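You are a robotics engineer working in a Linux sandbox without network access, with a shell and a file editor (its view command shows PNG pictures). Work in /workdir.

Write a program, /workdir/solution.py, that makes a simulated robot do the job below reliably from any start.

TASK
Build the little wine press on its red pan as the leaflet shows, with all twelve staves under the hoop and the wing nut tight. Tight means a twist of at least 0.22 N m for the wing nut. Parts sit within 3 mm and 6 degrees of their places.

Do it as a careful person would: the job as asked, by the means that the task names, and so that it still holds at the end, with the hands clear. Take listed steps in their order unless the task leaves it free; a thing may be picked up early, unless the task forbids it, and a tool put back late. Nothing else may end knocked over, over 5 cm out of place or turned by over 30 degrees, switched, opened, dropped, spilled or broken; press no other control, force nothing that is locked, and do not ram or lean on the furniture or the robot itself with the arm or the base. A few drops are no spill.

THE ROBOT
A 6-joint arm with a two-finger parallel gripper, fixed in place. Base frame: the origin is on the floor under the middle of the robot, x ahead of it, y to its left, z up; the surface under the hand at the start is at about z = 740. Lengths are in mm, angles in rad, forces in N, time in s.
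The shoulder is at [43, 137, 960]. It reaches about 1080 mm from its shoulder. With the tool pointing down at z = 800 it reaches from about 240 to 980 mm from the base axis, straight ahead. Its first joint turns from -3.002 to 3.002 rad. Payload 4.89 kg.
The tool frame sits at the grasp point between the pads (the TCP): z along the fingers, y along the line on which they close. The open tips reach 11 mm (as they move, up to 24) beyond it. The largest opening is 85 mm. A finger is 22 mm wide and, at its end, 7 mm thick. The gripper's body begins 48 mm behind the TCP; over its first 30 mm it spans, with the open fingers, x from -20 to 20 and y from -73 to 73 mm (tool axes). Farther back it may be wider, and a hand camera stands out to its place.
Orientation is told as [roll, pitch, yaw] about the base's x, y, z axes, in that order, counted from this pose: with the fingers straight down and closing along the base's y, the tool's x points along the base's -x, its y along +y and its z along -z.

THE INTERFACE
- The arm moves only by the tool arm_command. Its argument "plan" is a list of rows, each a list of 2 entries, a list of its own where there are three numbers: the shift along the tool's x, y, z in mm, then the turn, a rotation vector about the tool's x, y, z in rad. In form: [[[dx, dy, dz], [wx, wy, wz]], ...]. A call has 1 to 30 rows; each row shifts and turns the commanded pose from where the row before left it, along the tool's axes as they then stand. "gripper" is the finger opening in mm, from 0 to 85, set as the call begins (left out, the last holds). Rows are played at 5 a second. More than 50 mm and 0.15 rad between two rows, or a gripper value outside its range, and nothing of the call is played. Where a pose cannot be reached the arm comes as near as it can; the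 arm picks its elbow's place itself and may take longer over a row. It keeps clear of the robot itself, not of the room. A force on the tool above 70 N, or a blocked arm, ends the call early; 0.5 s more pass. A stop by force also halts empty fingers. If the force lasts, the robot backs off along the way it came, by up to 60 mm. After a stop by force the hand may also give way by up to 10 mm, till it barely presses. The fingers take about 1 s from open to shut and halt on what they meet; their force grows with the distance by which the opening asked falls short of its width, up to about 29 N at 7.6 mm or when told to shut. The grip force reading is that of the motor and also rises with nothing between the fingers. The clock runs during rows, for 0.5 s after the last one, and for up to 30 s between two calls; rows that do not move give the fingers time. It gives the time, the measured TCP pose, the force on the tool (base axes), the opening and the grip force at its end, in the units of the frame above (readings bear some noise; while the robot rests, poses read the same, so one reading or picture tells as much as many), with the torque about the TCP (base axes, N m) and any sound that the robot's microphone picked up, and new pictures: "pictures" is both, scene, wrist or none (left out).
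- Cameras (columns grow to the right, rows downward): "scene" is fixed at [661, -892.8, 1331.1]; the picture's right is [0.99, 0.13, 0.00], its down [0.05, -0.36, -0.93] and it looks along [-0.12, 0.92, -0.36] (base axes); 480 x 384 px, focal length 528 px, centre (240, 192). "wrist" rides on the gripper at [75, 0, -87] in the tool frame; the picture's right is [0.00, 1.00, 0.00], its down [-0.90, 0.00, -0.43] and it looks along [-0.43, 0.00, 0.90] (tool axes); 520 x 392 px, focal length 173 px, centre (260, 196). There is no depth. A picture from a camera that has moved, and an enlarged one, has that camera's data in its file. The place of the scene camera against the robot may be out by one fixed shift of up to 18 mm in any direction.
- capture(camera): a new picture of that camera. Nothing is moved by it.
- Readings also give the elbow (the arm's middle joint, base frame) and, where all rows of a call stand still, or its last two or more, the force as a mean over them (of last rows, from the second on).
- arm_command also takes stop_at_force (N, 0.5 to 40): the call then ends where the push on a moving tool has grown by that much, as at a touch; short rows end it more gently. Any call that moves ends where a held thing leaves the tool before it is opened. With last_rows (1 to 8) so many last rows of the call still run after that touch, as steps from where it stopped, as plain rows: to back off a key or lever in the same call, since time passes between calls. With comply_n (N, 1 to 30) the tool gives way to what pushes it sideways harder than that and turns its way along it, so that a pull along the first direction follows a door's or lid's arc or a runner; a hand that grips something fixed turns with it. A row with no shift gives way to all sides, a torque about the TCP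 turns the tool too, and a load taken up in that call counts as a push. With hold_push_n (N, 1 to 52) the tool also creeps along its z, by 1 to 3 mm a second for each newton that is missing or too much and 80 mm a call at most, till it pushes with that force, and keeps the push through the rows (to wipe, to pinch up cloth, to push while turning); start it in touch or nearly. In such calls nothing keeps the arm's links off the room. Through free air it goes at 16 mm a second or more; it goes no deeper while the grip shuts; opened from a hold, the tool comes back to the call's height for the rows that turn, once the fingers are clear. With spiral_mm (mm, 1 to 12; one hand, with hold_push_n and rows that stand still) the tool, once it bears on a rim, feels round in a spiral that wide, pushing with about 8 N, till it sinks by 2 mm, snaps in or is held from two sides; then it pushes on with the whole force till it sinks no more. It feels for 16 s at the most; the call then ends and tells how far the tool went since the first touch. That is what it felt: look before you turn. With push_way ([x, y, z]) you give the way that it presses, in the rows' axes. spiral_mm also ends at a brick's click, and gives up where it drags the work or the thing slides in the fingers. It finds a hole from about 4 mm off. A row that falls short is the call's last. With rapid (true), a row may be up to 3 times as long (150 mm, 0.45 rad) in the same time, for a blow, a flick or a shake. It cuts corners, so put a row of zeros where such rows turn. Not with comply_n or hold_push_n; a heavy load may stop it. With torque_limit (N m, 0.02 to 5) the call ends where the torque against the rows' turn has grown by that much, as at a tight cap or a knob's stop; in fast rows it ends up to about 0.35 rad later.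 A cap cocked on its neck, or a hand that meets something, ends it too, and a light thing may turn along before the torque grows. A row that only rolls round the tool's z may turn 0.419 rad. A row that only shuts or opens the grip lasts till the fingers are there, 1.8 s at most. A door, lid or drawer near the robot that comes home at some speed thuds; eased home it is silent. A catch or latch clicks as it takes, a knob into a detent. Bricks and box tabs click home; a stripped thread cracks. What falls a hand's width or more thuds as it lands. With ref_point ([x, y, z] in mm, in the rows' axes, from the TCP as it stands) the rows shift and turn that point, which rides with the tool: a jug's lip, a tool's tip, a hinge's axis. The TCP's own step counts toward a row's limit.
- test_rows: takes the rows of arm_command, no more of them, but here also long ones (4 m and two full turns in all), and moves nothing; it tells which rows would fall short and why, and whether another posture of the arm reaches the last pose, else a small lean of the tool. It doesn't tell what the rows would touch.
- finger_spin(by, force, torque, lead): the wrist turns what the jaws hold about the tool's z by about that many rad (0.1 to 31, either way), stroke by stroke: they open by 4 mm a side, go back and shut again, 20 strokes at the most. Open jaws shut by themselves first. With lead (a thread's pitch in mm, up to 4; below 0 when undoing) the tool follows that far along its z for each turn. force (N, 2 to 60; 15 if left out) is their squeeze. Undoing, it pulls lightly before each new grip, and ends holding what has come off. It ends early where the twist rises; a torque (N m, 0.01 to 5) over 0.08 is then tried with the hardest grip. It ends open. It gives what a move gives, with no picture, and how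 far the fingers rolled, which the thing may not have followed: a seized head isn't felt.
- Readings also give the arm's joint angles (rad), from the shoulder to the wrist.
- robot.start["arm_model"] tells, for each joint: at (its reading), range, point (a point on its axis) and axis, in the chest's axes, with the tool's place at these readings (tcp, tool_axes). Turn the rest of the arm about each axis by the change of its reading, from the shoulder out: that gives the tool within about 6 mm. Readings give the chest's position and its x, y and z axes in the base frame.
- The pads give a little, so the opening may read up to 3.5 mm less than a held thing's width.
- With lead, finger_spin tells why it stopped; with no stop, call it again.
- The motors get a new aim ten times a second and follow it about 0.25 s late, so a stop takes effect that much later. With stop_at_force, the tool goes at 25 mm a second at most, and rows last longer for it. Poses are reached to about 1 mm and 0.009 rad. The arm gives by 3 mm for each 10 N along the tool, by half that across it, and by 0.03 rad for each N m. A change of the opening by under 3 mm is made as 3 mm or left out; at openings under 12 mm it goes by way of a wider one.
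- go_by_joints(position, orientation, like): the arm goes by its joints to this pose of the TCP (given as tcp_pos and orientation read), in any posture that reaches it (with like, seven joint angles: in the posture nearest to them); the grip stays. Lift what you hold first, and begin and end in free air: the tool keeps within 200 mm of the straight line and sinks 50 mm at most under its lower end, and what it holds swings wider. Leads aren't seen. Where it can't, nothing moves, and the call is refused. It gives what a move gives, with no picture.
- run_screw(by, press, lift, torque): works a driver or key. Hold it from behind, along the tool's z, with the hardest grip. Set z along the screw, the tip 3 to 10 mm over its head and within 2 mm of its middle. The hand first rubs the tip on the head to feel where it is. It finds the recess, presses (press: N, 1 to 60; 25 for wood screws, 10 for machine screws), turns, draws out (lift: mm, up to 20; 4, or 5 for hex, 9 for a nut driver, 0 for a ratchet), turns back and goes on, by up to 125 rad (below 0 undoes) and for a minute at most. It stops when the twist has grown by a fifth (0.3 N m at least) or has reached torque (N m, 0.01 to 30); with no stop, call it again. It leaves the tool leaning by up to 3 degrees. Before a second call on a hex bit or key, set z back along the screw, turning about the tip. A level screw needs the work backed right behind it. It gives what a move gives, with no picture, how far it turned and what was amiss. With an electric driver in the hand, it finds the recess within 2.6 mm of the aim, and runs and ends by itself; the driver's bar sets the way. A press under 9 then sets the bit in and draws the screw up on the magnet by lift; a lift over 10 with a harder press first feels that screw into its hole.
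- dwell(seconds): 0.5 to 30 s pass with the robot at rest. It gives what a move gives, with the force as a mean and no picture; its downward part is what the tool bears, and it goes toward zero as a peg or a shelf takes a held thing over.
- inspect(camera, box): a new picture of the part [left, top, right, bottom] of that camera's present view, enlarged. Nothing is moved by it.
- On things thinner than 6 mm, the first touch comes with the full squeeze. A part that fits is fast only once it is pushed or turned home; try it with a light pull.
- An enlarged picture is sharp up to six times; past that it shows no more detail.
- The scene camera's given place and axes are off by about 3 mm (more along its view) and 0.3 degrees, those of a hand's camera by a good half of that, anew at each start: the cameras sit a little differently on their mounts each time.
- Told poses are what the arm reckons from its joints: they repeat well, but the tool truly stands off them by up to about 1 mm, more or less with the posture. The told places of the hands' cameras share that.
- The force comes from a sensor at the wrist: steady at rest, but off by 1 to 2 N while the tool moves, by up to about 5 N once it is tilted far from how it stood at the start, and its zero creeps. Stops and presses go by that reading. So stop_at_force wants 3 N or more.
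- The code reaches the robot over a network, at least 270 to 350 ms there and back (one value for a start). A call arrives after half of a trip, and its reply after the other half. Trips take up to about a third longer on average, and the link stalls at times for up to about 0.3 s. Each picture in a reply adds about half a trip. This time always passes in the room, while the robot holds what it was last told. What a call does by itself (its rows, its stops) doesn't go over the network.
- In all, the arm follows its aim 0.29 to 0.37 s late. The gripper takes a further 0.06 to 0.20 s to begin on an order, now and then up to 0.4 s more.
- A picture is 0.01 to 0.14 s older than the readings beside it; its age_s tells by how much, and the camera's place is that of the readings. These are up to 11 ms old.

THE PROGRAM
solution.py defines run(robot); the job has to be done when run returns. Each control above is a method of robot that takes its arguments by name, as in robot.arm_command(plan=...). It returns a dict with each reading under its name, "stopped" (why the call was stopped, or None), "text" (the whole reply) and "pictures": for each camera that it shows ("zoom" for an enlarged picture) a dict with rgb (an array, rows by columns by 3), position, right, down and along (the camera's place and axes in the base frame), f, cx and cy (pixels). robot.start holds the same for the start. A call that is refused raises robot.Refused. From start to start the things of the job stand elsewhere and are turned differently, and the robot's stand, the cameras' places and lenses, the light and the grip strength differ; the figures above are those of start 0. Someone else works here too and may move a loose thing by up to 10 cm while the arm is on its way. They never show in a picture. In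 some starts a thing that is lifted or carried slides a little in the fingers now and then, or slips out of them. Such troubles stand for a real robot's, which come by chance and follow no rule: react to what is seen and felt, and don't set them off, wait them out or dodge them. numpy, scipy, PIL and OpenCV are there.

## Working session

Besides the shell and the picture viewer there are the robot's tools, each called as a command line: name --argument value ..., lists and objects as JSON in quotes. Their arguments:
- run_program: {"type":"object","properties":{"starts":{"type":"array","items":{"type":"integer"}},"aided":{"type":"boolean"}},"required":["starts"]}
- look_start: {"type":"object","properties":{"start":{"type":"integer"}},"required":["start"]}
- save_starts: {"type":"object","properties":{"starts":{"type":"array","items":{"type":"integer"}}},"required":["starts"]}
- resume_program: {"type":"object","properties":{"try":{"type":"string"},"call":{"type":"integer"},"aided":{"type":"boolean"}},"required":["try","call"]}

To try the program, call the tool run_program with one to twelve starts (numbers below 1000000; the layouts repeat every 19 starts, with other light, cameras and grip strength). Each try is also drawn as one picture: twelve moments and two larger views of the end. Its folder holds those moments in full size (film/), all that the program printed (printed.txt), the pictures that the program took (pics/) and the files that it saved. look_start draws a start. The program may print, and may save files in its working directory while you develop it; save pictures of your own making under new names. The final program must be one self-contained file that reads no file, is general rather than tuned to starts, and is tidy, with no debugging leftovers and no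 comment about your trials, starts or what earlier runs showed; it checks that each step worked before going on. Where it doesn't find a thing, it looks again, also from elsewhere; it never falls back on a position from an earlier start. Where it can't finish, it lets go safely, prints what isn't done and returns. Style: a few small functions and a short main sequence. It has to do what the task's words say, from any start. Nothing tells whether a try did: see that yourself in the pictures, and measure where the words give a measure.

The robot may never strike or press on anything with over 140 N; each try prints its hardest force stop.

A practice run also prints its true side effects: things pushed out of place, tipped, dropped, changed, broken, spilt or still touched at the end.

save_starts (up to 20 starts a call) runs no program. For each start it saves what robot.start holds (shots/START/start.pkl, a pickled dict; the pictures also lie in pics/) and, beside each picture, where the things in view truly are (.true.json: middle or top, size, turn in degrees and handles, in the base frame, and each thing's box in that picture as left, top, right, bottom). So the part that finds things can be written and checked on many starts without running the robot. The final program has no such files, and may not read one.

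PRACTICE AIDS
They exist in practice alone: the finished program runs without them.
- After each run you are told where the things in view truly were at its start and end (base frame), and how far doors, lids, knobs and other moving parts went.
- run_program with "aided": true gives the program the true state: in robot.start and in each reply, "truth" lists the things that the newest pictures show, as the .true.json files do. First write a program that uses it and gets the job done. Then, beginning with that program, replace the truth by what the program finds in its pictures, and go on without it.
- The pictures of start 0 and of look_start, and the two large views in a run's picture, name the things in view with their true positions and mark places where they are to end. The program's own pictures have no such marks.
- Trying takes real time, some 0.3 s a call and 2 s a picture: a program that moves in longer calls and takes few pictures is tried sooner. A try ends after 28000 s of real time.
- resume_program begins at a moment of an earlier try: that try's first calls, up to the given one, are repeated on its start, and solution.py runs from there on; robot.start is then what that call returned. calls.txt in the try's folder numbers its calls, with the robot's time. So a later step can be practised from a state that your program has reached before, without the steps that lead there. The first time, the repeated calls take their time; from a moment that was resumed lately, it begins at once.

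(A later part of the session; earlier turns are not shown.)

```bash
cd /workdir && cat src/g_bench.py src/h_plan.py
```

```text
# ---------------------------------------------------------------- what stands on the table

class Thing:
    """A part, where it is, and the share of its edges that were seen there."""

    def __init__(self, kind, T, share=1.0):
        self.kind, self.T, self.share = kind, T, share

    @property
    def middle(self):
        return apply(self.T, self.kind.shape.middle)

    @property
    def points(self):
        return apply(self.T, self.kind.shape.points)


class Bench:
    """The pan, the boards and sockets that the parts come on, the loose parts, and those that are in place."""

    def __init__(self, pan):
        self.pan, self.table, self.wood = pan, pan[2, 3], None
        self.boards, self.sockets, self.loose, self.built = [], [], [], []

    def bodies(self, without=None):
        """Shape and pose of everything that stands on the table or its boards."""
        things = [(thing.kind.shape, thing.T) for thing in self.loose + self.built if thing is not without]
        return things + [(PAN_BODY, self.pan)] + [(SOCKET, T) for T in self.sockets]

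    def is_plausible(self, thing, views, without=None):
        """Whether the part has its colour there, and takes up no room that another thing has."""
        shape = thing.kind.shape
        core = apply(thing.T, shape.points - 2 * unit(shape.first + shape.second))
        for other, T in self.bodies(without):
            apart = norm(thing.middle - apply(T, other.middle))
            if other is shape and apart < 15 or apart < 200 and other.holds(apply(inv(T), core)).mean() > 0.22:
                return False
        return thing.kind.tint(*(colour_of(shape, thing.T, views, self.bodies(without)) + 1) / self.wood)

    def search(self, edges, kind, rests, count, without=None, grounds=(0, BOARD_THICKNESS)):
        """The likeliest places of a part in the pictures, the best first."""
        poses = kind.lying(self.table + np.array(grounds), rests)
        peaks = (Thing(kind, T) for _, T in edges.search(kind.shape, poses, 12 * count))
        peaks = itertools.islice((thing for thing in peaks if self.is_plausible(thing, edges.views, without)), count)
        found = [Thing(kind, *fit(kind.shape, thing.T, edges.views, self.bodies(without), SETTLED, 9)) for thing in peaks]
        return sorted(found, key=lambda thing: -thing.share)

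    def leeway(self, thing):
        """How far a part may be from where it is thought to be: a stave in its socket has little play."""
        return RACKED if any(norm(T[:3, 3] - thing.middle) < 6 for T in self.sockets) else SETTLED

    def find_boards(self, views):
        edges = EdgeMap(views, self.pan[:2, 3] - 650, self.pan[:2, 3] + 650, 4)
        poses = [flat(0, 0, self.table, yaw) for yaw in np.arange(0, np.pi, 0.03)]
        found = [fit(BOARD, T, views, (), LEVEL, 8) for _, T in edges.search(BOARD, poses, 12)]
        self.boards = []
        for T, share in sorted(found, key=lambda item: -item[1]):
            if len(self.boards) < 2 and all(norm(T[:3, 3] - other[:3, 3]) > 260 for other in self.boards):
                self.boards.append(T); print("board", T[:3,3].round(), round(share,2))
        racks = [fit(RACK, T, views, (), LEVEL, 8) for T in both(self.boards, spins(2))]
        rack = max(racks, key=lambda item: item[1])[0]; print("racks", [round(float(r[1]),2) for r in racks])
        self.sockets = [rack @ pose((x, y, 52.5)) for x, y in RACK_PLACES]

    def find_parts(self, views, thorough):
        """Notes all the parts that are not yet built in."""
        self.loose = [Thing(STAVE, T) for T in self.sockets]
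        shares = [fit(STAVE.shape, t.T, views, self.bodies(t), RACKED, 3)[1] for t in self.loose]; print("racked", np.round(shares, 2).tolist())
        self.loose = [thing for thing, share in zip(self.loose, shares) if share > 0.33]
        edges = EdgeMap(views, self.pan[:2, 3] - 650, self.pan[:2, 3] + 650, 2)
        for kind, count in KIT.items():
            count -= sum(thing.kind is kind for thing in self.loose + self.built)
            if count > 0:
                found = self.search(edges, kind, kind.rests if thorough or kind is NUT else kind.rests[:1], 6 * count)
                self.loose += itertools.islice((thing for thing in found if self.is_plausible(thing, views)), count)
                print(kind.name, [(round(float(t.share),2), (colour_of(kind.shape,t.T,views)/self.wood).round(2).tolist(), t in self.loose) for t in found if t in self.loose or self.is_plausible(t, views)][:count+1])


class Relief:
    """How high things stand over the table, in cells of 1 mm, as they are and grown sideways by some margins."""

    def __init__(self, bench, without=None):
        self.low, self.maps = bench.pan[:2, 3] - 800, {0: np.full((1600, 1600), bench.table, np.float32)}
        bodies = bench.bodies(without) + [(BOARD, T) for T in bench.boards]
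        solids = [(apply(T, np.vstack([s.low, s.high])), s, T) for shape, T in bodies for s in shape.solids]
        for corners, solid, T in sorted(solids, key=lambda item: item[0][:, 2].max()):
            outlines = [cv2.convexHull(self.cells(corners))]
            if solid.bore > 20:
                outlines.append(self.cells(apply(T, at_height(circle(solid.bore), 0))))
            cv2.fillPoly(self.maps[0], outlines, float(corners[:, 2].max()))

    def cells(self, points):
        return np.int32(np.clip(np.round(points[:, :2] - self.low), 0, 1599))

    def room(self, points, margin):
        """How far the points could sink before one comes within the margin of something."""
        if margin not in self.maps:
            self.maps[margin] = cv2.dilate(self.maps[0], np.ones((2 * margin + 1,) * 2, np.uint8))
        x, y = self.cells(points).T
        return np.min(points[:, 2] - self.maps[margin][y, x])

    def free_spot(self, near):
        """A place on a board that is well clear of everything, and rather near to this point."""
        free = np.abs(self.maps[0] - self.maps[0].min() - BOARD_THICKNESS) < 1
        x, y = np.meshgrid(*(np.arange(1600) + self.low[k] - near[k] for k in (0, 1)))
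        score = np.minimum(cv2.distanceTransform(np.uint8(free), cv2.DIST_L2, 5), 85) - 0.02 * np.hypot(x, y)
        cell = np.unravel_index(np.argmax(score), score.shape)
        return np.r_[self.low + cell[::-1], self.maps[0][cell]]


# ---------------------------------------------------------------- choosing grips

SLACK = 5.0
BALL = 70 * unit(np.array([p for p in itertools.product((-2, -1, 0, 1, 2), repeat=3) if p[2] <= 0 and 2 in np.abs(p)], float))


@functools.lru_cache(None)
def hand_points(*gaps):
    """Points over the hand's surface at these openings; all but the fingertips keep some room round them."""
    points = []
    for gap in gaps:
        for x0, x1, y0, y1, z0, z1 in hand_boxes(gap):
            room, step = (0, 4) if z1 > fingertip(gap) - 10 else (3, 9)
            axes = [np.linspace(a - room, b + room, int((b - a) / step) + 2) for a, b in ((x0, x1), (y0, y1), (z0, z1))]
            grid = np.stack(np.meshgrid(*axes), -1).reshape(-1, 3)
            points.append(grid[np.any((grid == grid.min(0)) | (grid == grid.max(0)), 1)])
    return np.vstack(points)


def link_points(reach, T):
    return (reach.links(T)[:, None] + BALL).reshape(-1, 3)


def way_in(T):
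    """The direction nearest to straight down in which open jaws can go over a part."""
    return unit(T[2, 1] * T[:3, 1] - UP)


def pose_cost(reach, relief, T, gaps, bound):
    """How awkward and how cramped a pose of the hand is; infinite where it cannot be taken."""
    cost = 0.5 * angle(T[:3, 2], -UP)
    if cost > min(bound, 0.62) or not (reach.allows(T) and reach.allows(moved(T, 45 * UP))):
        return np.inf
    cost += 0.02 * reach.roll(T) ** 2 + max(0.0, -T[:2, 2] @ unit((T[:3, 3] - reach.shoulder)[:2]) - 0.4)
    points = apply(T, hand_points(*gaps))
    if cost > bound or relief.room(points, 1) < 0.7 or relief.room(link_points(reach, T), 12) < 10:
        return np.inf
    if relief.room(points - 25 * way_in(T), 1) < 0.7:
        return np.inf
    return cost + sum(price for margin, price in ((3, 0.5), (6, 0.2), (12, 0.05)) if relief.room(points, margin) < 0.7)


class Plan:
    """A grip with the tool's pose on the part, the part's pose as the grip sees it, and the same where it goes."""

    def __init__(self, cost, grip, start, goal, final):
        self.cost, self.grip, self.start, self.goal, self.final = cost, grip, start, goal, final
        self.tool = start @ grip.tool


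def choose(reach, relief, thing, goals, final=True):
    """The best plan for bringing a part to one of the goals, or None."""
    def cheapest(poses, grip, gaps, bound):
        best = (np.inf, None)
        for T in poses:
            best = min(best, (pose_cost(reach, relief, T @ grip.tool, gaps, min(bound, best[0])), T), key=lambda item: item[0])
        return best

    best, starts, ends = None, both([thing.T], thing.kind.twins), both(goals, thing.kind.twins)
    for grip in thing.kind.grips:
        bound = (best.cost if best else 9.0) - grip.cost
        first, start = cheapest(starts, grip, (grip.width, min(OPEN, grip.width + 2 * SLACK)), bound)
        second, goal = cheapest(ends, grip, (grip.width, grip.width + SLACK), bound - first)
        if first + second < bound:
            best = Plan(grip.cost + first + second, grip, start, goal, final)
    return best
```

```bash
cd /workdir && cat src/i_work.py; cat dev/x_a.py dev/x_state.py dev/x_nut.py dev/mkres.py dev/x_r.py
```

```text
# ---------------------------------------------------------------- handling parts

def say(arm, *items):
    print("%4.0f" % arm.reply["time"], *(np.round(i, 2).tolist() if isinstance(i, (float, np.ndarray, np.floating)) else i for i in items))


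def offset(A, B):
    """How far B is from A, in mm and degrees along A's axes."""
    D = inv(A) @ B
    return np.r_[D[:3, 3], np.degrees(turn_of(D))].round(1).tolist()


ONE_VIEW = (5, 5, 1, 0.03, 0.03, 0.3)
SLID = (0.3, 0.3, 3, 0.005, 0.005, 0.005)
SWUNG = (4, 0.3, 4, 0.03, 0.15, 0.02)
NEARLY = (1.5, 1.5, 0.5, 1e-4, 1e-4, 0.01)
SEATED = (2, 2, 0.5, 0.01, 0.01, 0.1)
TILTS = [pose(turn=turn) for turn in ((0.25, 0, 0), (-0.25, 0, 0), (0, 0.25, 0), (0, -0.25, 0))]


class Worker:
    """Finds, takes and sets down parts."""

    def __init__(self, arm, bench):
        self.arm, self.bench, self.surveys = arm, bench, 0
        self.load = self.held = self.width = None

    def travel(self, goal, **options):
        """Goes up, over everything on the way, and down to the goal."""
        arm, relief = self.arm, Relief(self.bench, self.load)
        body = hand_points(round(arm.gap), round(options.get("gripper", arm.gap)))
        if self.load:
            body = np.vstack([body, apply(self.held, self.load.kind.shape.points)])
        path = [arm.aim] + arm.reach.between(arm.aim, goal)
        needs = []
        for T in path:
            points = np.vstack([apply(T, body), link_points(arm.reach, T)])
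            needs.append(T[2, 3] - min(0, relief.room(points, 25) - 20, points[:, 2].min() - self.bench.table - 65))
        needs = ndimage.maximum_filter1d(needs, 3)
        heights = np.minimum(np.maximum.accumulate(needs), np.maximum.accumulate(needs[::-1])[::-1])
        path = [arm.reach.tool_pose(np.r_[T[:2, 3], z], T[:3, 2], arm.reach.roll(T)) for T, z in zip(path, heights)]
        if not arm.follow(path + [goal], **options):
            raise Mishap(arm.stopped)

    def look_at(self, middle, radius, side, roll=0.0):
        """A picture of what lies round a point, with the TCP set off from it by `side` (tool axes)."""
        arm = self.arm
        T = arm.reach.tool_pose(middle - side[2] * UP, -UP, roll)
        self.travel(arm.reach.tool_pose(middle + T[:3, :3] @ side, T[:3, 2], roll), gripper=OPEN)
        return arm.look(spread_round(middle, radius))

    def examine(self, thing, roll, views=()):
        """Looks at a part from aside and brings its pose up to date. Gives the picture, or None if it is not there."""
        shape, blockers = thing.kind.shape, self.bench.bodies(thing)
        view = self.look_at(thing.middle, shape.radius + 15, (-80, 40, -150), roll)
        T, share = fit(shape, thing.T, [view, *views], blockers, np.minimum(self.bench.leeway(thing), SETTLED if views else ONE_VIEW), 6, 60)
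        say(self.arm, "seen", thing.kind.name, share, offset(thing.T, T))
        if share_of(shape, T, [view], blockers) < 0.6:
            return None
        thing.T = T
        return view

    def find_again(self, thing):
        """Looks for a part round where it last was. Gives a close picture of it."""
        bench, kind = self.bench, thing.kind
        bench.loose.remove(thing)
        middle = np.r_[thing.middle[:2], bench.table]
        views = [self.look_at(middle, 230, (x - 75, y, -330)) for x, y in ((110, -80), (110, 80), (0, 110), (0, -110))]
        bench.loose.append(thing)
        edges = EdgeMap(views, middle[:2] - 240, middle[:2] + 240, 2)
        for rests, grounds in ((kind.rests, (0, 10)), (kind.rests + both(TILTS, kind.rests), (0, 10, 20, 35, 50))):
            found = bench.search(edges, kind, rests, 12, thing, grounds)
            say(self.arm, "candidates", [(round(float(t.share), 2), t.middle.round().tolist()) for t in found[:4]])
            for guess in found[:2]:
                thing.T = guess.T
                view = guess.share > 0.4 and self.examine(thing, 0.0, views)
                if view:
                    return view
        self.take_stock()
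        raise Mishap("it is not near where it was")

    def spare_places(self, thing):
        """Lists of places where a part can be set aside: first upright, then in the other ways that it can lie."""
        bench, kind = self.bench, thing.kind
        x, y, z = Relief(bench, thing).free_spot(self.arm.reach.shoulder)
        yaws = np.radians(range(0, 360, 30))
        places = [[moved(T, (x, y, 0)) for T in resting(kind.shape, rest, z, yaws)] for rest in kind.rests]
        if kind is STAVE:
            others = [other.middle for other in bench.loose if other is not thing]
            places[0] = [T for T in bench.sockets if all(norm(T[:3, 3] - middle) > 20 for middle in others)]
        return places

    def plan_for(self, thing, goals):
        """A plan that brings the part to one of the goals, or else to a spare place."""
        reach, relief = self.arm.reach, Relief(self.bench, thing)
        plan = choose(reach, relief, thing, goals)
        for places in [] if plan else self.spare_places(thing):
            plan = plan or choose(reach, relief, thing, places, final=False)
        if not plan:
            raise Stuck(f"the fingers find no room round the {thing.kind.name}")
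        say(self.arm, "plan", plan.final, plan.cost, "width", plan.grip.width, "tilts", [round(np.degrees(angle(T[:3, 2], -UP))) for T in (plan.tool, plan.goal @ plan.grip.tool)])
        return plan

    def pick(self, thing, goals):
        """Takes the part. Gives the plan for it."""
        arm, bench, shape = self.arm, self.bench, thing.kind.shape
        plan = choose(arm.reach, Relief(bench, thing), thing, goals)
        views = [self.examine(thing, arm.reach.roll(plan.tool) if plan else 0.0) or self.find_again(thing)]
        for _ in range(3):
            plan = self.plan_for(thing, goals)
            self.travel(moved(plan.tool, -45 * way_in(plan.tool)), gripper=min(OPEN, plan.grip.width + 2 * SLACK))
            views.append(arm.look(thing.points))
            T = fit(shape, plan.start, views, bench.bodies(thing), bench.leeway(thing), 3, 60)[0]
            share = share_of(shape, T, views[-1:], bench.bodies(thing))
            say(arm, "last", share, offset(plan.start, T))
            if share < 0.55:
                raise Mishap("the part is no longer there")
            thing.T = T
            if angle(T[2, :3], plan.start[2, :3]) < 0.05 and norm((T - plan.start)[:3, 3]) < 3:
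                break
        self.grasp(thing, plan.grip)
        return plan

    def grasp(self, thing, grip):
        arm, tool = self.arm, thing.T @ grip.tool
        arm.line(moved(tool, -30 * way_in(tool)))
        arm.line(tool, 8, stop_at_force=8)
        if norm((arm.at - tool)[:3, 3]) > 3:
            say(arm, "touched", offset(tool, arm.at))
            raise Mishap("the fingers met something")
        arm.jaws(0)
        self.load, self.width = thing, grip.width
        self.held = pose((inv(arm.at) @ tool)[:3, 3] * [1, 0, 1]) @ inv(grip.tool)
        say(arm, "grip", arm.gap, offset(tool, arm.at))
        if not self.holds():
            raise Mishap("the fingers closed on the wrong width")
        if not arm.line(moved(tool, 25 * UP), 10, stop_at_force=14):
            self.let_go()
            raise Mishap("the part is caught")

    def holds(self):
        return self.load is not None and -4 < self.arm.gap - self.width < 1.5

    def line_up(self, goal):
        """The tool's pose that brings the held part to the goal, by what one picture shows of both."""
        arm, bench, shape = self.arm, self.bench, self.load.kind.shape
        guide, T = min([(PAN, bench.pan)] + [(SOCKET, T) for T in bench.sockets], key=lambda g: norm((g[1] - goal)[:2, 3]))
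        near = norm((T - goal)[:2, 3]) < 65
        view = arm.look(np.vstack([apply(arm.at @ self.held, shape.points), *[apply(T, guide.points)] * int(near)]))
        frame = arm.at.copy()
        frame[:3, 0], frame[:3, 2] = np.cross(frame[:3, 1], way_in(frame)), way_in(frame)
        fits = [fit(shape, arm.at @ self.held, [view], bench.bodies(self.load), spread, reach, 60, frame)
                for spread, reach in ((SLID, 5), (SWUNG, 9))]
        part, share = fits[int(fits[1][1] > fits[0][1] + 0.15)]
        say(arm, "held", [round(float(f[1]), 2) for f in fits], "gap", arm.gap, offset(np.eye(4), inv(arm.at) @ part @ inv(self.held)), arm.reply["ft_force"])
        if share < 0.4 or not self.holds():
            raise Mishap("the part does not sit in the fingers as it should")
        self.held = inv(arm.at) @ part
        if near:
            seen, share = fit(guide, T, [view], [(t.kind.shape, t.T) for t in bench.built] + [(shape, part)], NEARLY, 2.5)
            say(arm, "guide", share, offset(T, seen))
            goal = seen @ inv(T) @ goal
        return goal @ inv(self.held)

    def lower(self, goal):
        """Lowers the held part till it bears at the goal."""
        arm, shape = self.arm, self.load.kind.shape
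        on_pan = norm((goal - self.bench.pan)[:2, 3]) < 65
        height = self.bench.table + (SPINDLE_TOP + 8 if on_pan else 45) - apply(goal, shape.points)[:, 2].min()
        for _ in range(3):
            self.travel(moved(goal @ inv(self.held), height * UP))
            tool = self.line_up(goal)
            arm.line(moved(tool, height * UP))
            arm.line(moved(tool, -5 * UP), 5, stop_at_force=6)
            say(arm, "down", (arm.at - tool)[:3, 3], arm.reply["ft_force"], bool(arm.stopped))
            if (arm.at - tool)[2, 3] > 5:
                arm.send([arm.aim] * 10, hold_push_n=8, spiral_mm=3, push_way=(-arm.aim[2, :3]).tolist())
                arm.aim = arm.at
                say(arm, "spiral", (arm.at - tool)[:3, 3], arm.reply["ft_force"], arm.stopped)
            if (arm.at - tool)[2, 3] < 5:
                return
        raise Mishap("the part does not go into its place")

    def let_go(self):
        arm = self.arm
        if self.load:
            self.load.T, self.load = arm.at @ self.held, None
        arm.jaws(max(arm.gap, self.width) + SLACK + 1.5)
        arm.line(moved(arm.aim, -45 * way_in(arm.aim)), 10)

    def is_placed(self, thing, goal):
        """Whether a picture shows the part at the goal."""
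        shape, view = thing.kind.shape, self.arm.look(thing.points)
        thing.T, share = fit(shape, moved(goal, (*(thing.T - goal)[:2, 3], 0)), [view], self.bench.bodies(thing), SEATED, 3)
        miss = inv(goal) @ thing.T
        say(self.arm, "lies", share, offset(goal, thing.T))
        return share > 0.55 and norm(miss[:3, 3]) < 2.5 and (norm(turn_of(miss)) < 0.08 or len(thing.kind.twins) > 12)

    def recover(self):
        """After a mishap: frees the hand, setting aside what it still holds."""
        arm, thing = self.arm, self.load
        if thing:
            arm.send([arm.aim] * 3)
        if self.holds():
            relief, gaps = Relief(self.bench, thing), (self.width, self.width + SLACK)
            places = both(sum(self.spare_places(thing), []), thing.kind.twins)
            self.lower(min(places, key=lambda T: pose_cost(arm.reach, relief, T @ inv(self.held), gaps, 9.0)))
        if thing:
            self.let_go()

    def take_stock(self):
        """Looks over the table on both sides of the pan, each time from other places, and notes what is on it."""
        arm, bench, views = self.arm, self.bench, []
        radius, azimuth = norm((bench.pan[:3, 3] - arm.reach.shoulder)[:2]), azimuth_of(arm, bench.pan)
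        arm.line(moved(arm.aim, (TABLE + HIGH - arm.aim[2, 3]) * UP), 40)
        sweep = 4 + min(self.surveys, 1)
        for k in range(-sweep, sweep + 1):
            outward = (60, 220)[(k + self.surveys) % 2] - 50 * (self.surveys // 2 % 3)
            arm.follow(arm.reach.between(arm.aim, around(arm, radius + outward, azimuth + 0.2 * k)))
            views.append(arm.look(window=AHEAD))
        ring = apply(bench.pan, at_height(circle(135, 60), 0))
        bench.wood = np.median([c for v in views for c in v.colours(v.project(ring)[0][None])[0][v.shows(ring)]], 0)
        bench.find_boards(views)
        bench.find_parts(views, thorough=self.surveys > 0)
        self.surveys += 1

    def next_part(self, kind):
        """The loose part of this kind that is nearest to the pan."""
        for _ in range(3):
            found = [thing for thing in self.bench.loose if thing.kind is kind]
            if found:
                return min(found, key=lambda thing: norm(thing.middle - self.bench.pan[:3, 3]))
            self.take_stock()
        raise Stuck(f"no {kind.name} was found")

    def install(self, kind, place):
        """Brings a part of this kind to its place on the pan."""
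        bench, thing = self.bench, None
        for _ in range(8):
            try:
                self.recover()
                thing = thing if thing in bench.loose else self.next_part(kind)
                plan = self.pick(thing, [bench.pan @ place])
                self.lower(plan.goal)
                self.let_go()
                if plan.final and self.is_placed(thing, plan.goal):
                    bench.loose.remove(thing)
                    return bench.built.append(thing)
            except Mishap as mishap:
                print(f"{kind.name}: {mishap}; trying again")
        raise Stuck(f"the {kind.name} could not be put in its place")


STEPS = ([(MOON, flat(0, 0, FLOOR, yaw)) for yaw in (0, np.pi)]
         + [(BLOCK, flat(x, 0, FLOOR + 36.8)) for x in (-26.5, 26.5)]
         + [(PLATE, flat(0, 0, FLOOR + 45.8))]
         + [(STAVE, turn @ flat(POCKET_RADIUS, 0, FLOOR + 42.5)) for turn in spins(12)]
         + [(HOOP, flat(0, 0, 106.5)), (WASHER, flat(0, 0, 106.3))])

def run(robot):
    arm = Arm(robot)
    bench = Bench(find_pan(arm))
    w = Worker(arm, bench)
    w.take_stock()
    for kind, place in STEPS:
        save_state(arm, bench)
        w.install(kind, place)
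    save_state(arm, bench)
    nut_test(robot, arm, bench, w)

import pickle
KINDS = {k.name: k for k in (MOON, BLOCK, PLATE, STAVE, HOOP, WASHER, NUT)}
def save_state(arm, bench):
    pickle.dump((bench.pan, arm.mount, bench.boards, bench.sockets, bench.wood, [(t.kind.name,t.T) for t in bench.loose], [(t.kind.name,t.T) for t in bench.built]), open('state%d.pkl'%len(bench.built),'wb'))
def load_state(robot, data):
    st = pickle.loads(data)
    robot.start["arm_model"] = st[7]; 
    if "wrist" not in robot.start.get("pictures", {}):
        robot.start["pictures"] = robot.capture(camera="wrist")["pictures"]
    for k, v in st[8].items(): robot.start.setdefault(k, v)
    arm = Arm(robot); arm.mount = st[1]
    bench = Bench.__new__(Bench); bench.pan, bench.table, bench.boards, bench.sockets, bench.wood = st[0], st[0][2,3], st[2], st[3], st[4]
    bench.loose, bench.built = ([Thing(KINDS[n], T) for n, T in l] for l in st[5:7])
    return arm, bench, Worker(arm, bench)

def nut_test(robot, arm, bench, w):
    thing = [t for t in bench.loose if t.kind is NUT][0]
    tool = arm.reach.tool_pose(apply(bench.pan, (0, 0, 160)), -UP, -np.pi/2)
    goal = flat(*apply(bench.pan, (0, 0, 137)), np.arctan2(tool[1,1], tool[0,1]))
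    for _ in range(3):
        plan = w.pick(thing, [goal]); w.lower(plan.goal)
        if plan.final: break
        w.let_go()
    def show(tag): say(arm, tag, "z", arm.at[2,3]-bench.table, "nut z", (arm.at@w.held)[2,3]-bench.table, "roll", arm.reach.roll(arm.at), arm.reply["ft_force"], arm.reply["moment"], arm.gap, arm.stopped, arm.reply.get("sound"))
    show("on"); arm.look(spread_round(arm.at[:3,3], 45))
    if arm.reach.roll(arm.at) > 0:
        arm.jaws(72); arm.follow([arm.aim @ flat(0,0,0,-k*np.pi/10) for k in range(1,11)]); arm.jaws(0)
    for k in range(4):
        arm.send([arm.aim @ flat(0,0,0,k*np.pi/24) for k in range(1,25)], hold_push_n=4, torque_limit=0.3); show("turn")
        arm.aim = arm.at
        if arm.stopped: break
        arm.jaws(72); arm.look(spread_round(arm.at[:3,3], 45))
        arm.follow([arm.aim @ flat(0,0,0,-k*np.pi/10) for k in range(1,11)]); arm.jaws(0); show("grip")
    print(arm.reply["text"])
    arm.jaws(72); arm.line(moved(arm.aim, 60*UP))
"usage: mkres.py RUN stateN script.py -> solution.py with the state embedded"
import sys,glob,pickle,subprocess
d=glob.glob('/workdir/runs/'+sys.argv[1]+'*')[0]; n=int(d.split('start')[-1].split('_')[0])
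st=pickle.load(open(f'{d}/state{sys.argv[2]}.pkl','rb')); s0=pickle.load(open(f'/workdir/shots/{n%19}/start.pkl','rb'))
open('/workdir/tmp/state.py','w').write('\nSTATE = %r\n'%pickle.dumps(tuple(st)+(s0['arm_model'],{'chest position':s0['chest position']})))
subprocess.run(['/workdir/dev/build.sh','dev/x_state.py','tmp/state.py',sys.argv[3]])

def run(robot):
    arm, bench, w = load_state(robot, STATE)
    thing = [t for t in bench.loose if t.kind is STAVE][0]
    thing.T = pose(arm.at[:3,3])
    w.install(*STEPS[16])
```

```bash
cd /workdir && cat dev/lib.py dev/show.py dev/inhand.py dev/dims.py; ls runs | tail -12; ls runs/018_start76; tail -60 runs/018_start76/printed.txt
```

```text
import sys,glob,pickle,json,time;sys.path.insert(0,'/workdir/dev')
import viz;from mont import mont
for _f in sorted(glob.glob('/workdir/src/*.py')): exec(compile(open(_f).read(),_f,'exec'))
def overlay(shape,T,v,bl=(),im=None,col=(0,255,0)):
    if im is None: im=cv2.resize(np.uint8(np.clip(v.image[...,::-1]*1.2,0,255)),None,fx=2,fy=2,interpolation=cv2.INTER_CUBIC)
    sh=visible_edges(shape,T,v,bl)
    for p in v.project(apply(T,shape.seen_from(apply(inv(T),v.camera[:3,3]),sh)[0]))[0]: cv2.circle(im,tuple(np.int32((p*2+0.5)*8)),10,col,-1,cv2.LINE_AA,3)
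    return im
def truth(s):
    return json.load(open(f'/workdir/shots/{s%19}/pics/000_scene.true.json'))['things']
def true_pan(s):
    t=truth(s)[0];y=np.radians(t['yaw']);return flat(t['centre'][0]-15*np.sin(y),t['centre'][1]+15*np.cos(y),740,y)
class FakeRobot:
    def __init__(s,n): s.start=pickle.load(open(f'/workdir/shots/{n}/start.pkl','rb'))
_CAM=None
def pic_view(f,mount=np.eye(4),gap=85):
    "view from a saved picture; the hand's pose comes from the start picture's camera seat"
    import os
    p=viz.load(f); v=View(p,np.eye(4))
    R=np.array([[0,1,0],[-0.9032,0,-0.4292],[-0.4292,0,0.9032]]).T
    C=np.eye(4);C[:3,:3]=Rotation.from_matrix(R).as_matrix();C[:3,3]=(75,0,-86.2)
    return View(p,mount,(hand_shape(gap),v.told@inv(C)))
def survey_data(d):
    "pan, views of a survey run"
    import os
    fs=sorted(glob.glob(d+'/pics/*zoom.png'))
    pan,mount=pickle.load(open(d+'/pan.pkl','rb'))
    cal=[pic_view(f) for f in fs[-18:-12]]
    pan,sh=fit(PAN,pan,cal,spread=UPRIGHT+SEAT,reach=8,trials=60); mount=inv(cal[0].told)@cal[0].camera
    vs=[pic_view(f,mount) for f in fs[-12:]]; wide=vs.pop(6)
    return pan,vs,wide
def ortho(vs,low,high,z=750,res=1.0):
    x,y=np.arange(low[0],high[0],res),np.arange(low[1],high[1],res)
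    P=np.dstack([*np.meshgrid(x,y),np.full((len(y),len(x)),z)]); out=np.zeros(P.shape,np.float32); best=np.full(P.shape[:2],1e9)
    for v in vs:
        px=v.project(P)[0]; d=norm(P[...,:2]-v.camera[:2,3]); ok=v.covers(px)&(v.colours(px,v.open)>.5)&(d<best)
        out[ok]=v.colours(px)[ok]; best[ok]=d[ok]
    return np.ascontiguousarray(np.uint8(np.clip(out[...,::-1],0,255)))
def pics_by_time(d):
    "robot time -> file, for the enlarged pictures of a run"
    ts=[float(l.split()[1]) for l in open(d+'/calls.txt') if 'inspect' in l]
    fs=sorted(glob.glob(d+'/pics/*zoom.png'),key=lambda f:int(f.split('/')[-1].split('_')[0]))
    return dict(zip(ts[len(ts)-len(fs):],fs)) if len(fs)<=len(ts) else None
def pic_at(d,t):
    m=pics_by_time(d); return m[min(m,key=lambda k:abs(k-t))]
def offline_bench(run,n):
    d=glob.glob('/workdir/runs/'+run+'*')[0]; st=pickle.load(open(f'{d}/state{n}.pkl','rb')); s=int(d.split('start')[-1].split('_')[0])
    K={k.name:k for k in (MOON,BLOCK,PLATE,STAVE,HOOP,WASHER,NUT)}
    bench=Bench.__new__(Bench); bench.pan,bench.table,bench.boards,bench.sockets,bench.wood=st[0],st[0][2,3],st[2],st[3],st[4]
    bench.loose,bench.built=([Thing(K[n],T) for n,T in l] for l in st[5:7])
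    arm=Arm(FakeRobot(s%19)); arm.mount=st[1]
    return arm,bench,Worker(arm,bench)
exec(open('/workdir/dev/lib.py').read())
d=glob.glob('/workdir/runs/'+sys.argv[1]+'*')[0]
mont([pic_at(d,float(t)) for t in sys.argv[4:]],int(sys.argv[2]),float(sys.argv[3]))
exec(open('/workdir/dev/lib.py').read())
d=glob.glob('/workdir/runs/'+sys.argv[1]+'*')[0]
ts=[float(l.split()[0]) for l in open(d+'/printed.txt') if ' held ' in l and sys.argv[2] in l]
ims=[]
for t in ts:
    p=viz.load(pic_at(d,t)); F=900.
    u,v=np.meshgrid(np.arange(-60,60),np.arange(-120,480))
    im=cv2.remap(np.uint8(p['rgb'][...,::-1]),np.float32(u/F*p['f']+p['cx']-.5),np.float32(v/F*p['f']+p['cy']-.5),cv2.INTER_LINEAR)
    im=np.uint8(255*(im/255.)**0.7)[::1,25:95].copy(); cv2.putText(im,str(int(t)),(3,594),0,0.5,(0,255,255),1)
    for y in range(0,600,50): cv2.line(im,(0,y),(5,y),(0,255,0))
    ims.append(im)
n=(len(ims)+1)//2
while len(ims)<2*n: ims.append(ims[0]*0)
cv2.imwrite('/workdir/tmp/a.png',np.vstack([np.hstack(ims[:n]),np.hstack(ims[n:])]))
def fitdims(make,p,sets,iters=3,sig=1.0):
    "sets: list of [T, views, spread, blockers]; p: dict of dimensions"
    p=dict(p); keys=list(p)
    for it in range(iters):
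        S=make(**p); D=[]
        for k in keys:
            for e in (0.01,-0.01):
                S2=make(**{**p,k:p[k]+e})
                if len(S2.points)==len(S.points): D.append((S2,e)); break
            else: D.append((S,1)); print('count changes',k)
        H=np.eye(len(keys))/sig**2; g=np.zeros(len(keys)); shares=[]
        for st in sets:
            T,vs,spread,bl=st
            T,sh=fit(S,T,vs,bl,spread=spread,reach=2,trials=1); st[0]=T; shares.append(round(float(sh),2))
            A=[];b=[]
            for v in vs:
                shown=visible_edges(S,T,v,bl); e=edge_rows(S,T,v,bl,1.5,pose(apply(T,S.middle)))
                if e is None: continue
                rows,off,stg,px=e
                bel=stg*np.exp(-0.5*(off/np.maximum(0.5,0.6*px))**2); j=bel.argmax(1); w=np.sqrt(bel.max(1)/(bel.max(1)+0.3))
                eye=apply(inv(T),v.camera[:3,3]); J=np.einsum('knj,nj->nk',np.array([(S2.seen_from(eye,shown)[0]-S.seen_from(eye,shown)[0])/e for S2,e in D])@T[:3,:3].T,rows[:,:3])
                A.append(np.c_[J,rows[:,:len(spread)]]*w[:,None]); b.append(off[np.arange(len(j)),j]*w)
            A=np.vstack(A);b=np.concatenate(b);n=len(keys)
            N=A.T@A; N[n:,n:]+=np.diag(1/np.array(spread,float)**2); r=A.T@b
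            K=N[:n,n:]@np.linalg.inv(N[n:,n:]); H+=N[:n,:n]-K@N[n:,:n]; g+=r[:n]-K@r[n:]
        d=np.linalg.solve(H,g)
        for k,x in zip(keys,d): p[k]+=x
        print({k:round(float(v),2) for k,v in p.items()},shares)
    return p
012_start26
012_start27
012_start28
012_start29
013_start38
014_start57
015_start57
016_start57
017_start39
017_start76
018_start39
018_start76
calls.txt
film
film.png
pics
printed.txt
solution.py
state0.pkl
state1.pkl
state10.pkl
state11.pkl
state12.pkl
state13.pkl
state14.pkl
state15.pkl
state16.pkl
state17.pkl
state2.pkl
state3.pkl
state4.pkl
state5.pkl
state6.pkl
state7.pkl
state8.pkl
state9.pkl
 755 lies 0.87 [0.0, 0.3, -0.0, 0.0, -0.0, 0.4]
 759 seen hoop 0.83 [-0.0, 0.1, 0.3, 0.3, -0.5, 0.0]
 759 plan False 0.0 width 21 tilts [1, 0]
 764 last 0.9 [0.2, -0.1, 0.3, -0.3, 0.3, 0.1]
 769 grip 18.9 [-0.2, 0.0, -1.8, -0.2, -0.1, -0.1]
 773 held [0.49, 0.5] gap 18.9 [-0.0, 0.8, -2.5, -0.0, -0.0, -0.0] [1.3, -0.3, -1.8]
 778 down [-0.35, 0.23, 3.58] [1.3, -1.0, -1.9] True
 784 seen hoop 0.83 [0.1, 1.0, -3.1, 0.3, -0.7, 0.4]
 784 plan False 0.0 width 21 tilts [1, 0]
 788 last 0.93 [-0.0, 0.0, -0.2, 0.2, -0.3, -0.1]
 794 grip 19.7 [-0.5, -0.2, -2.0, 0.4, 0.1, -0.1]
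 797 held [0.44, 0.48] gap 19.7 [0.1, -0.5, -4.0, -0.1, -0.0, -0.1] [1.4, -0.2, -1.5]
 802 down [0.86, -0.59, 4.2] [1.1, -0.1, -1.2] True
 808 seen hoop 0.83 [-0.5, 0.7, -3.5, -0.6, 0.5, -0.5]
 808 plan False 0.01 width 21 tilts [1, 0]
 812 last 0.93 [-0.0, -0.0, -0.3, 0.4, -0.3, -0.3]
 818 grip 19.2 [0.4, -0.1, -1.4, 0.4, -0.3, 0.3]
 822 held [0.42, 0.52] gap 19.2 [0.3, -0.3, -2.7, -0.0, 0.1, -0.4] [1.6, -0.8, -1.9]
 826 down [0.44, -0.68, 3.33] [1.6, -0.1, -2.0] True
 833 seen hoop 0.84 [-0.8, 1.1, -2.6, -0.5, 0.3, -0.5]
 833 plan False 0.01 width 21 tilts [1, 0]
 837 last 0.86 [0.2, -0.2, -0.3, 0.4, 0.0, -0.4]
 843 grip 19.2 [0.2, -0.2, -1.7, 0.6, 0.1, -0.2]
 846 held [0.46, 0.54] gap 19.2 [0.4, -0.5, -3.4, -0.3, 0.2, -0.5] [1.7, -1.0, -1.9]
 850 down [0.08, -0.11, 3.91] [1.5, -0.6, -1.9] True
 857 seen hoop 0.82 [-0.8, 0.6, -3.5, -0.3, 0.3, -0.4]
 857 plan False 0.01 width 21 tilts [1, 0]
 861 last 0.9 [0.1, 0.1, -0.5, 0.2, -0.0, -0.4]
 867 grip 18.9 [-0.2, -0.6, -2.1, 0.6, -0.0, 0.3]
 871 held [0.43, 0.51] gap 18.9 [0.2, -0.4, -3.6, -0.0, 0.1, -0.3] [1.3, -0.5, -1.5]
 875 down [0.34, 0.2, 3.74] [1.6, -0.3, -2.0] True
 881 seen hoop 0.83 [-0.5, 0.7, -3.2, -0.3, 0.1, -0.0]
 881 plan False 0.0 width 21 tilts [1, 0]
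 886 last 0.92 [0.1, -0.0, -0.4, 0.3, -0.1, 0.0]
 891 grip 18.9 [0.3, -0.9, -1.6, 0.6, 0.0, 0.0]
 895 held [0.43, 0.54] gap 18.9 [0.4, -0.3, -3.3, -0.2, 0.1, -0.4] [1.6, -0.4, -1.6]
 899 down [-0.42, -0.77, 3.73] [1.0, -0.4, -1.5] True
 906 seen hoop 0.84 [-0.6, 1.0, -2.8, -0.6, 0.4, -0.8]
 906 plan False 0.01 width 21 tilts [1, 0]
 911 last 0.92 [-0.0, -0.0, -0.3, 0.4, -0.2, -0.5]
 916 grip 18.4 [-0.3, -0.7, -1.4, 0.3, -0.2, -0.0]
 920 held [0.43, 0.49] gap 18.4 [0.1, -0.5, -3.6, -0.1, -0.0, -0.1] [1.6, 0.2, -1.7]
 924 down [-0.03, 0.08, 4.32] [1.2, -0.6, -1.8] True
 930 seen hoop 0.82 [-0.8, 0.6, -3.5, -0.4, 0.3, -0.3]
 930 plan False 0.01 width 21 tilts [1, 0]
 935 last 0.9 [0.2, 0.0, -0.4, 0.2, -0.0, -0.1]
 941 grip 18.4 [-0.3, -0.4, -1.8, 0.5, 0.1, -0.0]
 944 held [0.48, 0.55] gap 18.4 [0.0, -0.3, -3.8, -0.2, 0.0, -0.0] [1.3, -0.6, -2.2]
 948 down [-0.22, -0.36, 4.29] [1.3, -0.7, -1.7] True
Traceback (most recent call last):
  File "solution.py", line 1229, in run
    w.install(kind, place)
    ~~~~~~~~~^^^^^^^^^^^^^
  File "solution.py", line 1177, in install
    raise Stuck(f"the {kind.name} could not be put in its place")
<run_path>.Stuck: the hoop could not be put in its place
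```

```bash
cd /workdir && grep -n " 7[4-9][0-9]\.\| 80[0-9]\." runs/018_start76/calls.txt | head -70; head -5 runs/018_start76/calls.txt
```

```text
310:310 751.3 s arm_command
311:311 753.4 s arm_command
312:312 755.2 s arm_command
313:313 755.6 s inspect
314:314 759.4 s arm_command
315:315 759.7 s inspect
316:316 763.6 s arm_command
317:317 764.0 s inspect
318:318 765.2 s arm_command
319:319 767.3 s arm_command
320:320 769.2 s arm_command
321:321 771.1 s arm_command
322:322 773.4 s arm_command
323:323 773.7 s inspect
324:324 775.0 s arm_command
325:325 777.7 s arm_command
326:326 779.3 s arm_command
327:327 781.2 s arm_command
328:328 783.9 s arm_command
329:329 784.1 s inspect
330:330 788.3 s arm_command
331:331 788.6 s inspect
332:332 789.9 s arm_command
333:333 792.0 s arm_command
334:334 793.9 s arm_command
335:335 795.8 s arm_command
336:336 797.4 s arm_command
337:337 797.7 s inspect
338:338 799.0 s arm_command
339:339 801.5 s arm_command
340:340 803.2 s arm_command
341:341 805.1 s arm_command
342:342 808.0 s arm_command
343:343 808.3 s inspect
1 0.2 s inspect
2 1.1 s inspect
3 4.7 s arm_command
4 6.6 s arm_command
5 6.9 s inspect
```

```bash
cd /workdir && python3 dev/show.py 018_start76 2 1.5 755.6 759.7 764 773.7 784.1 797.7
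```

```text
(no output)
```

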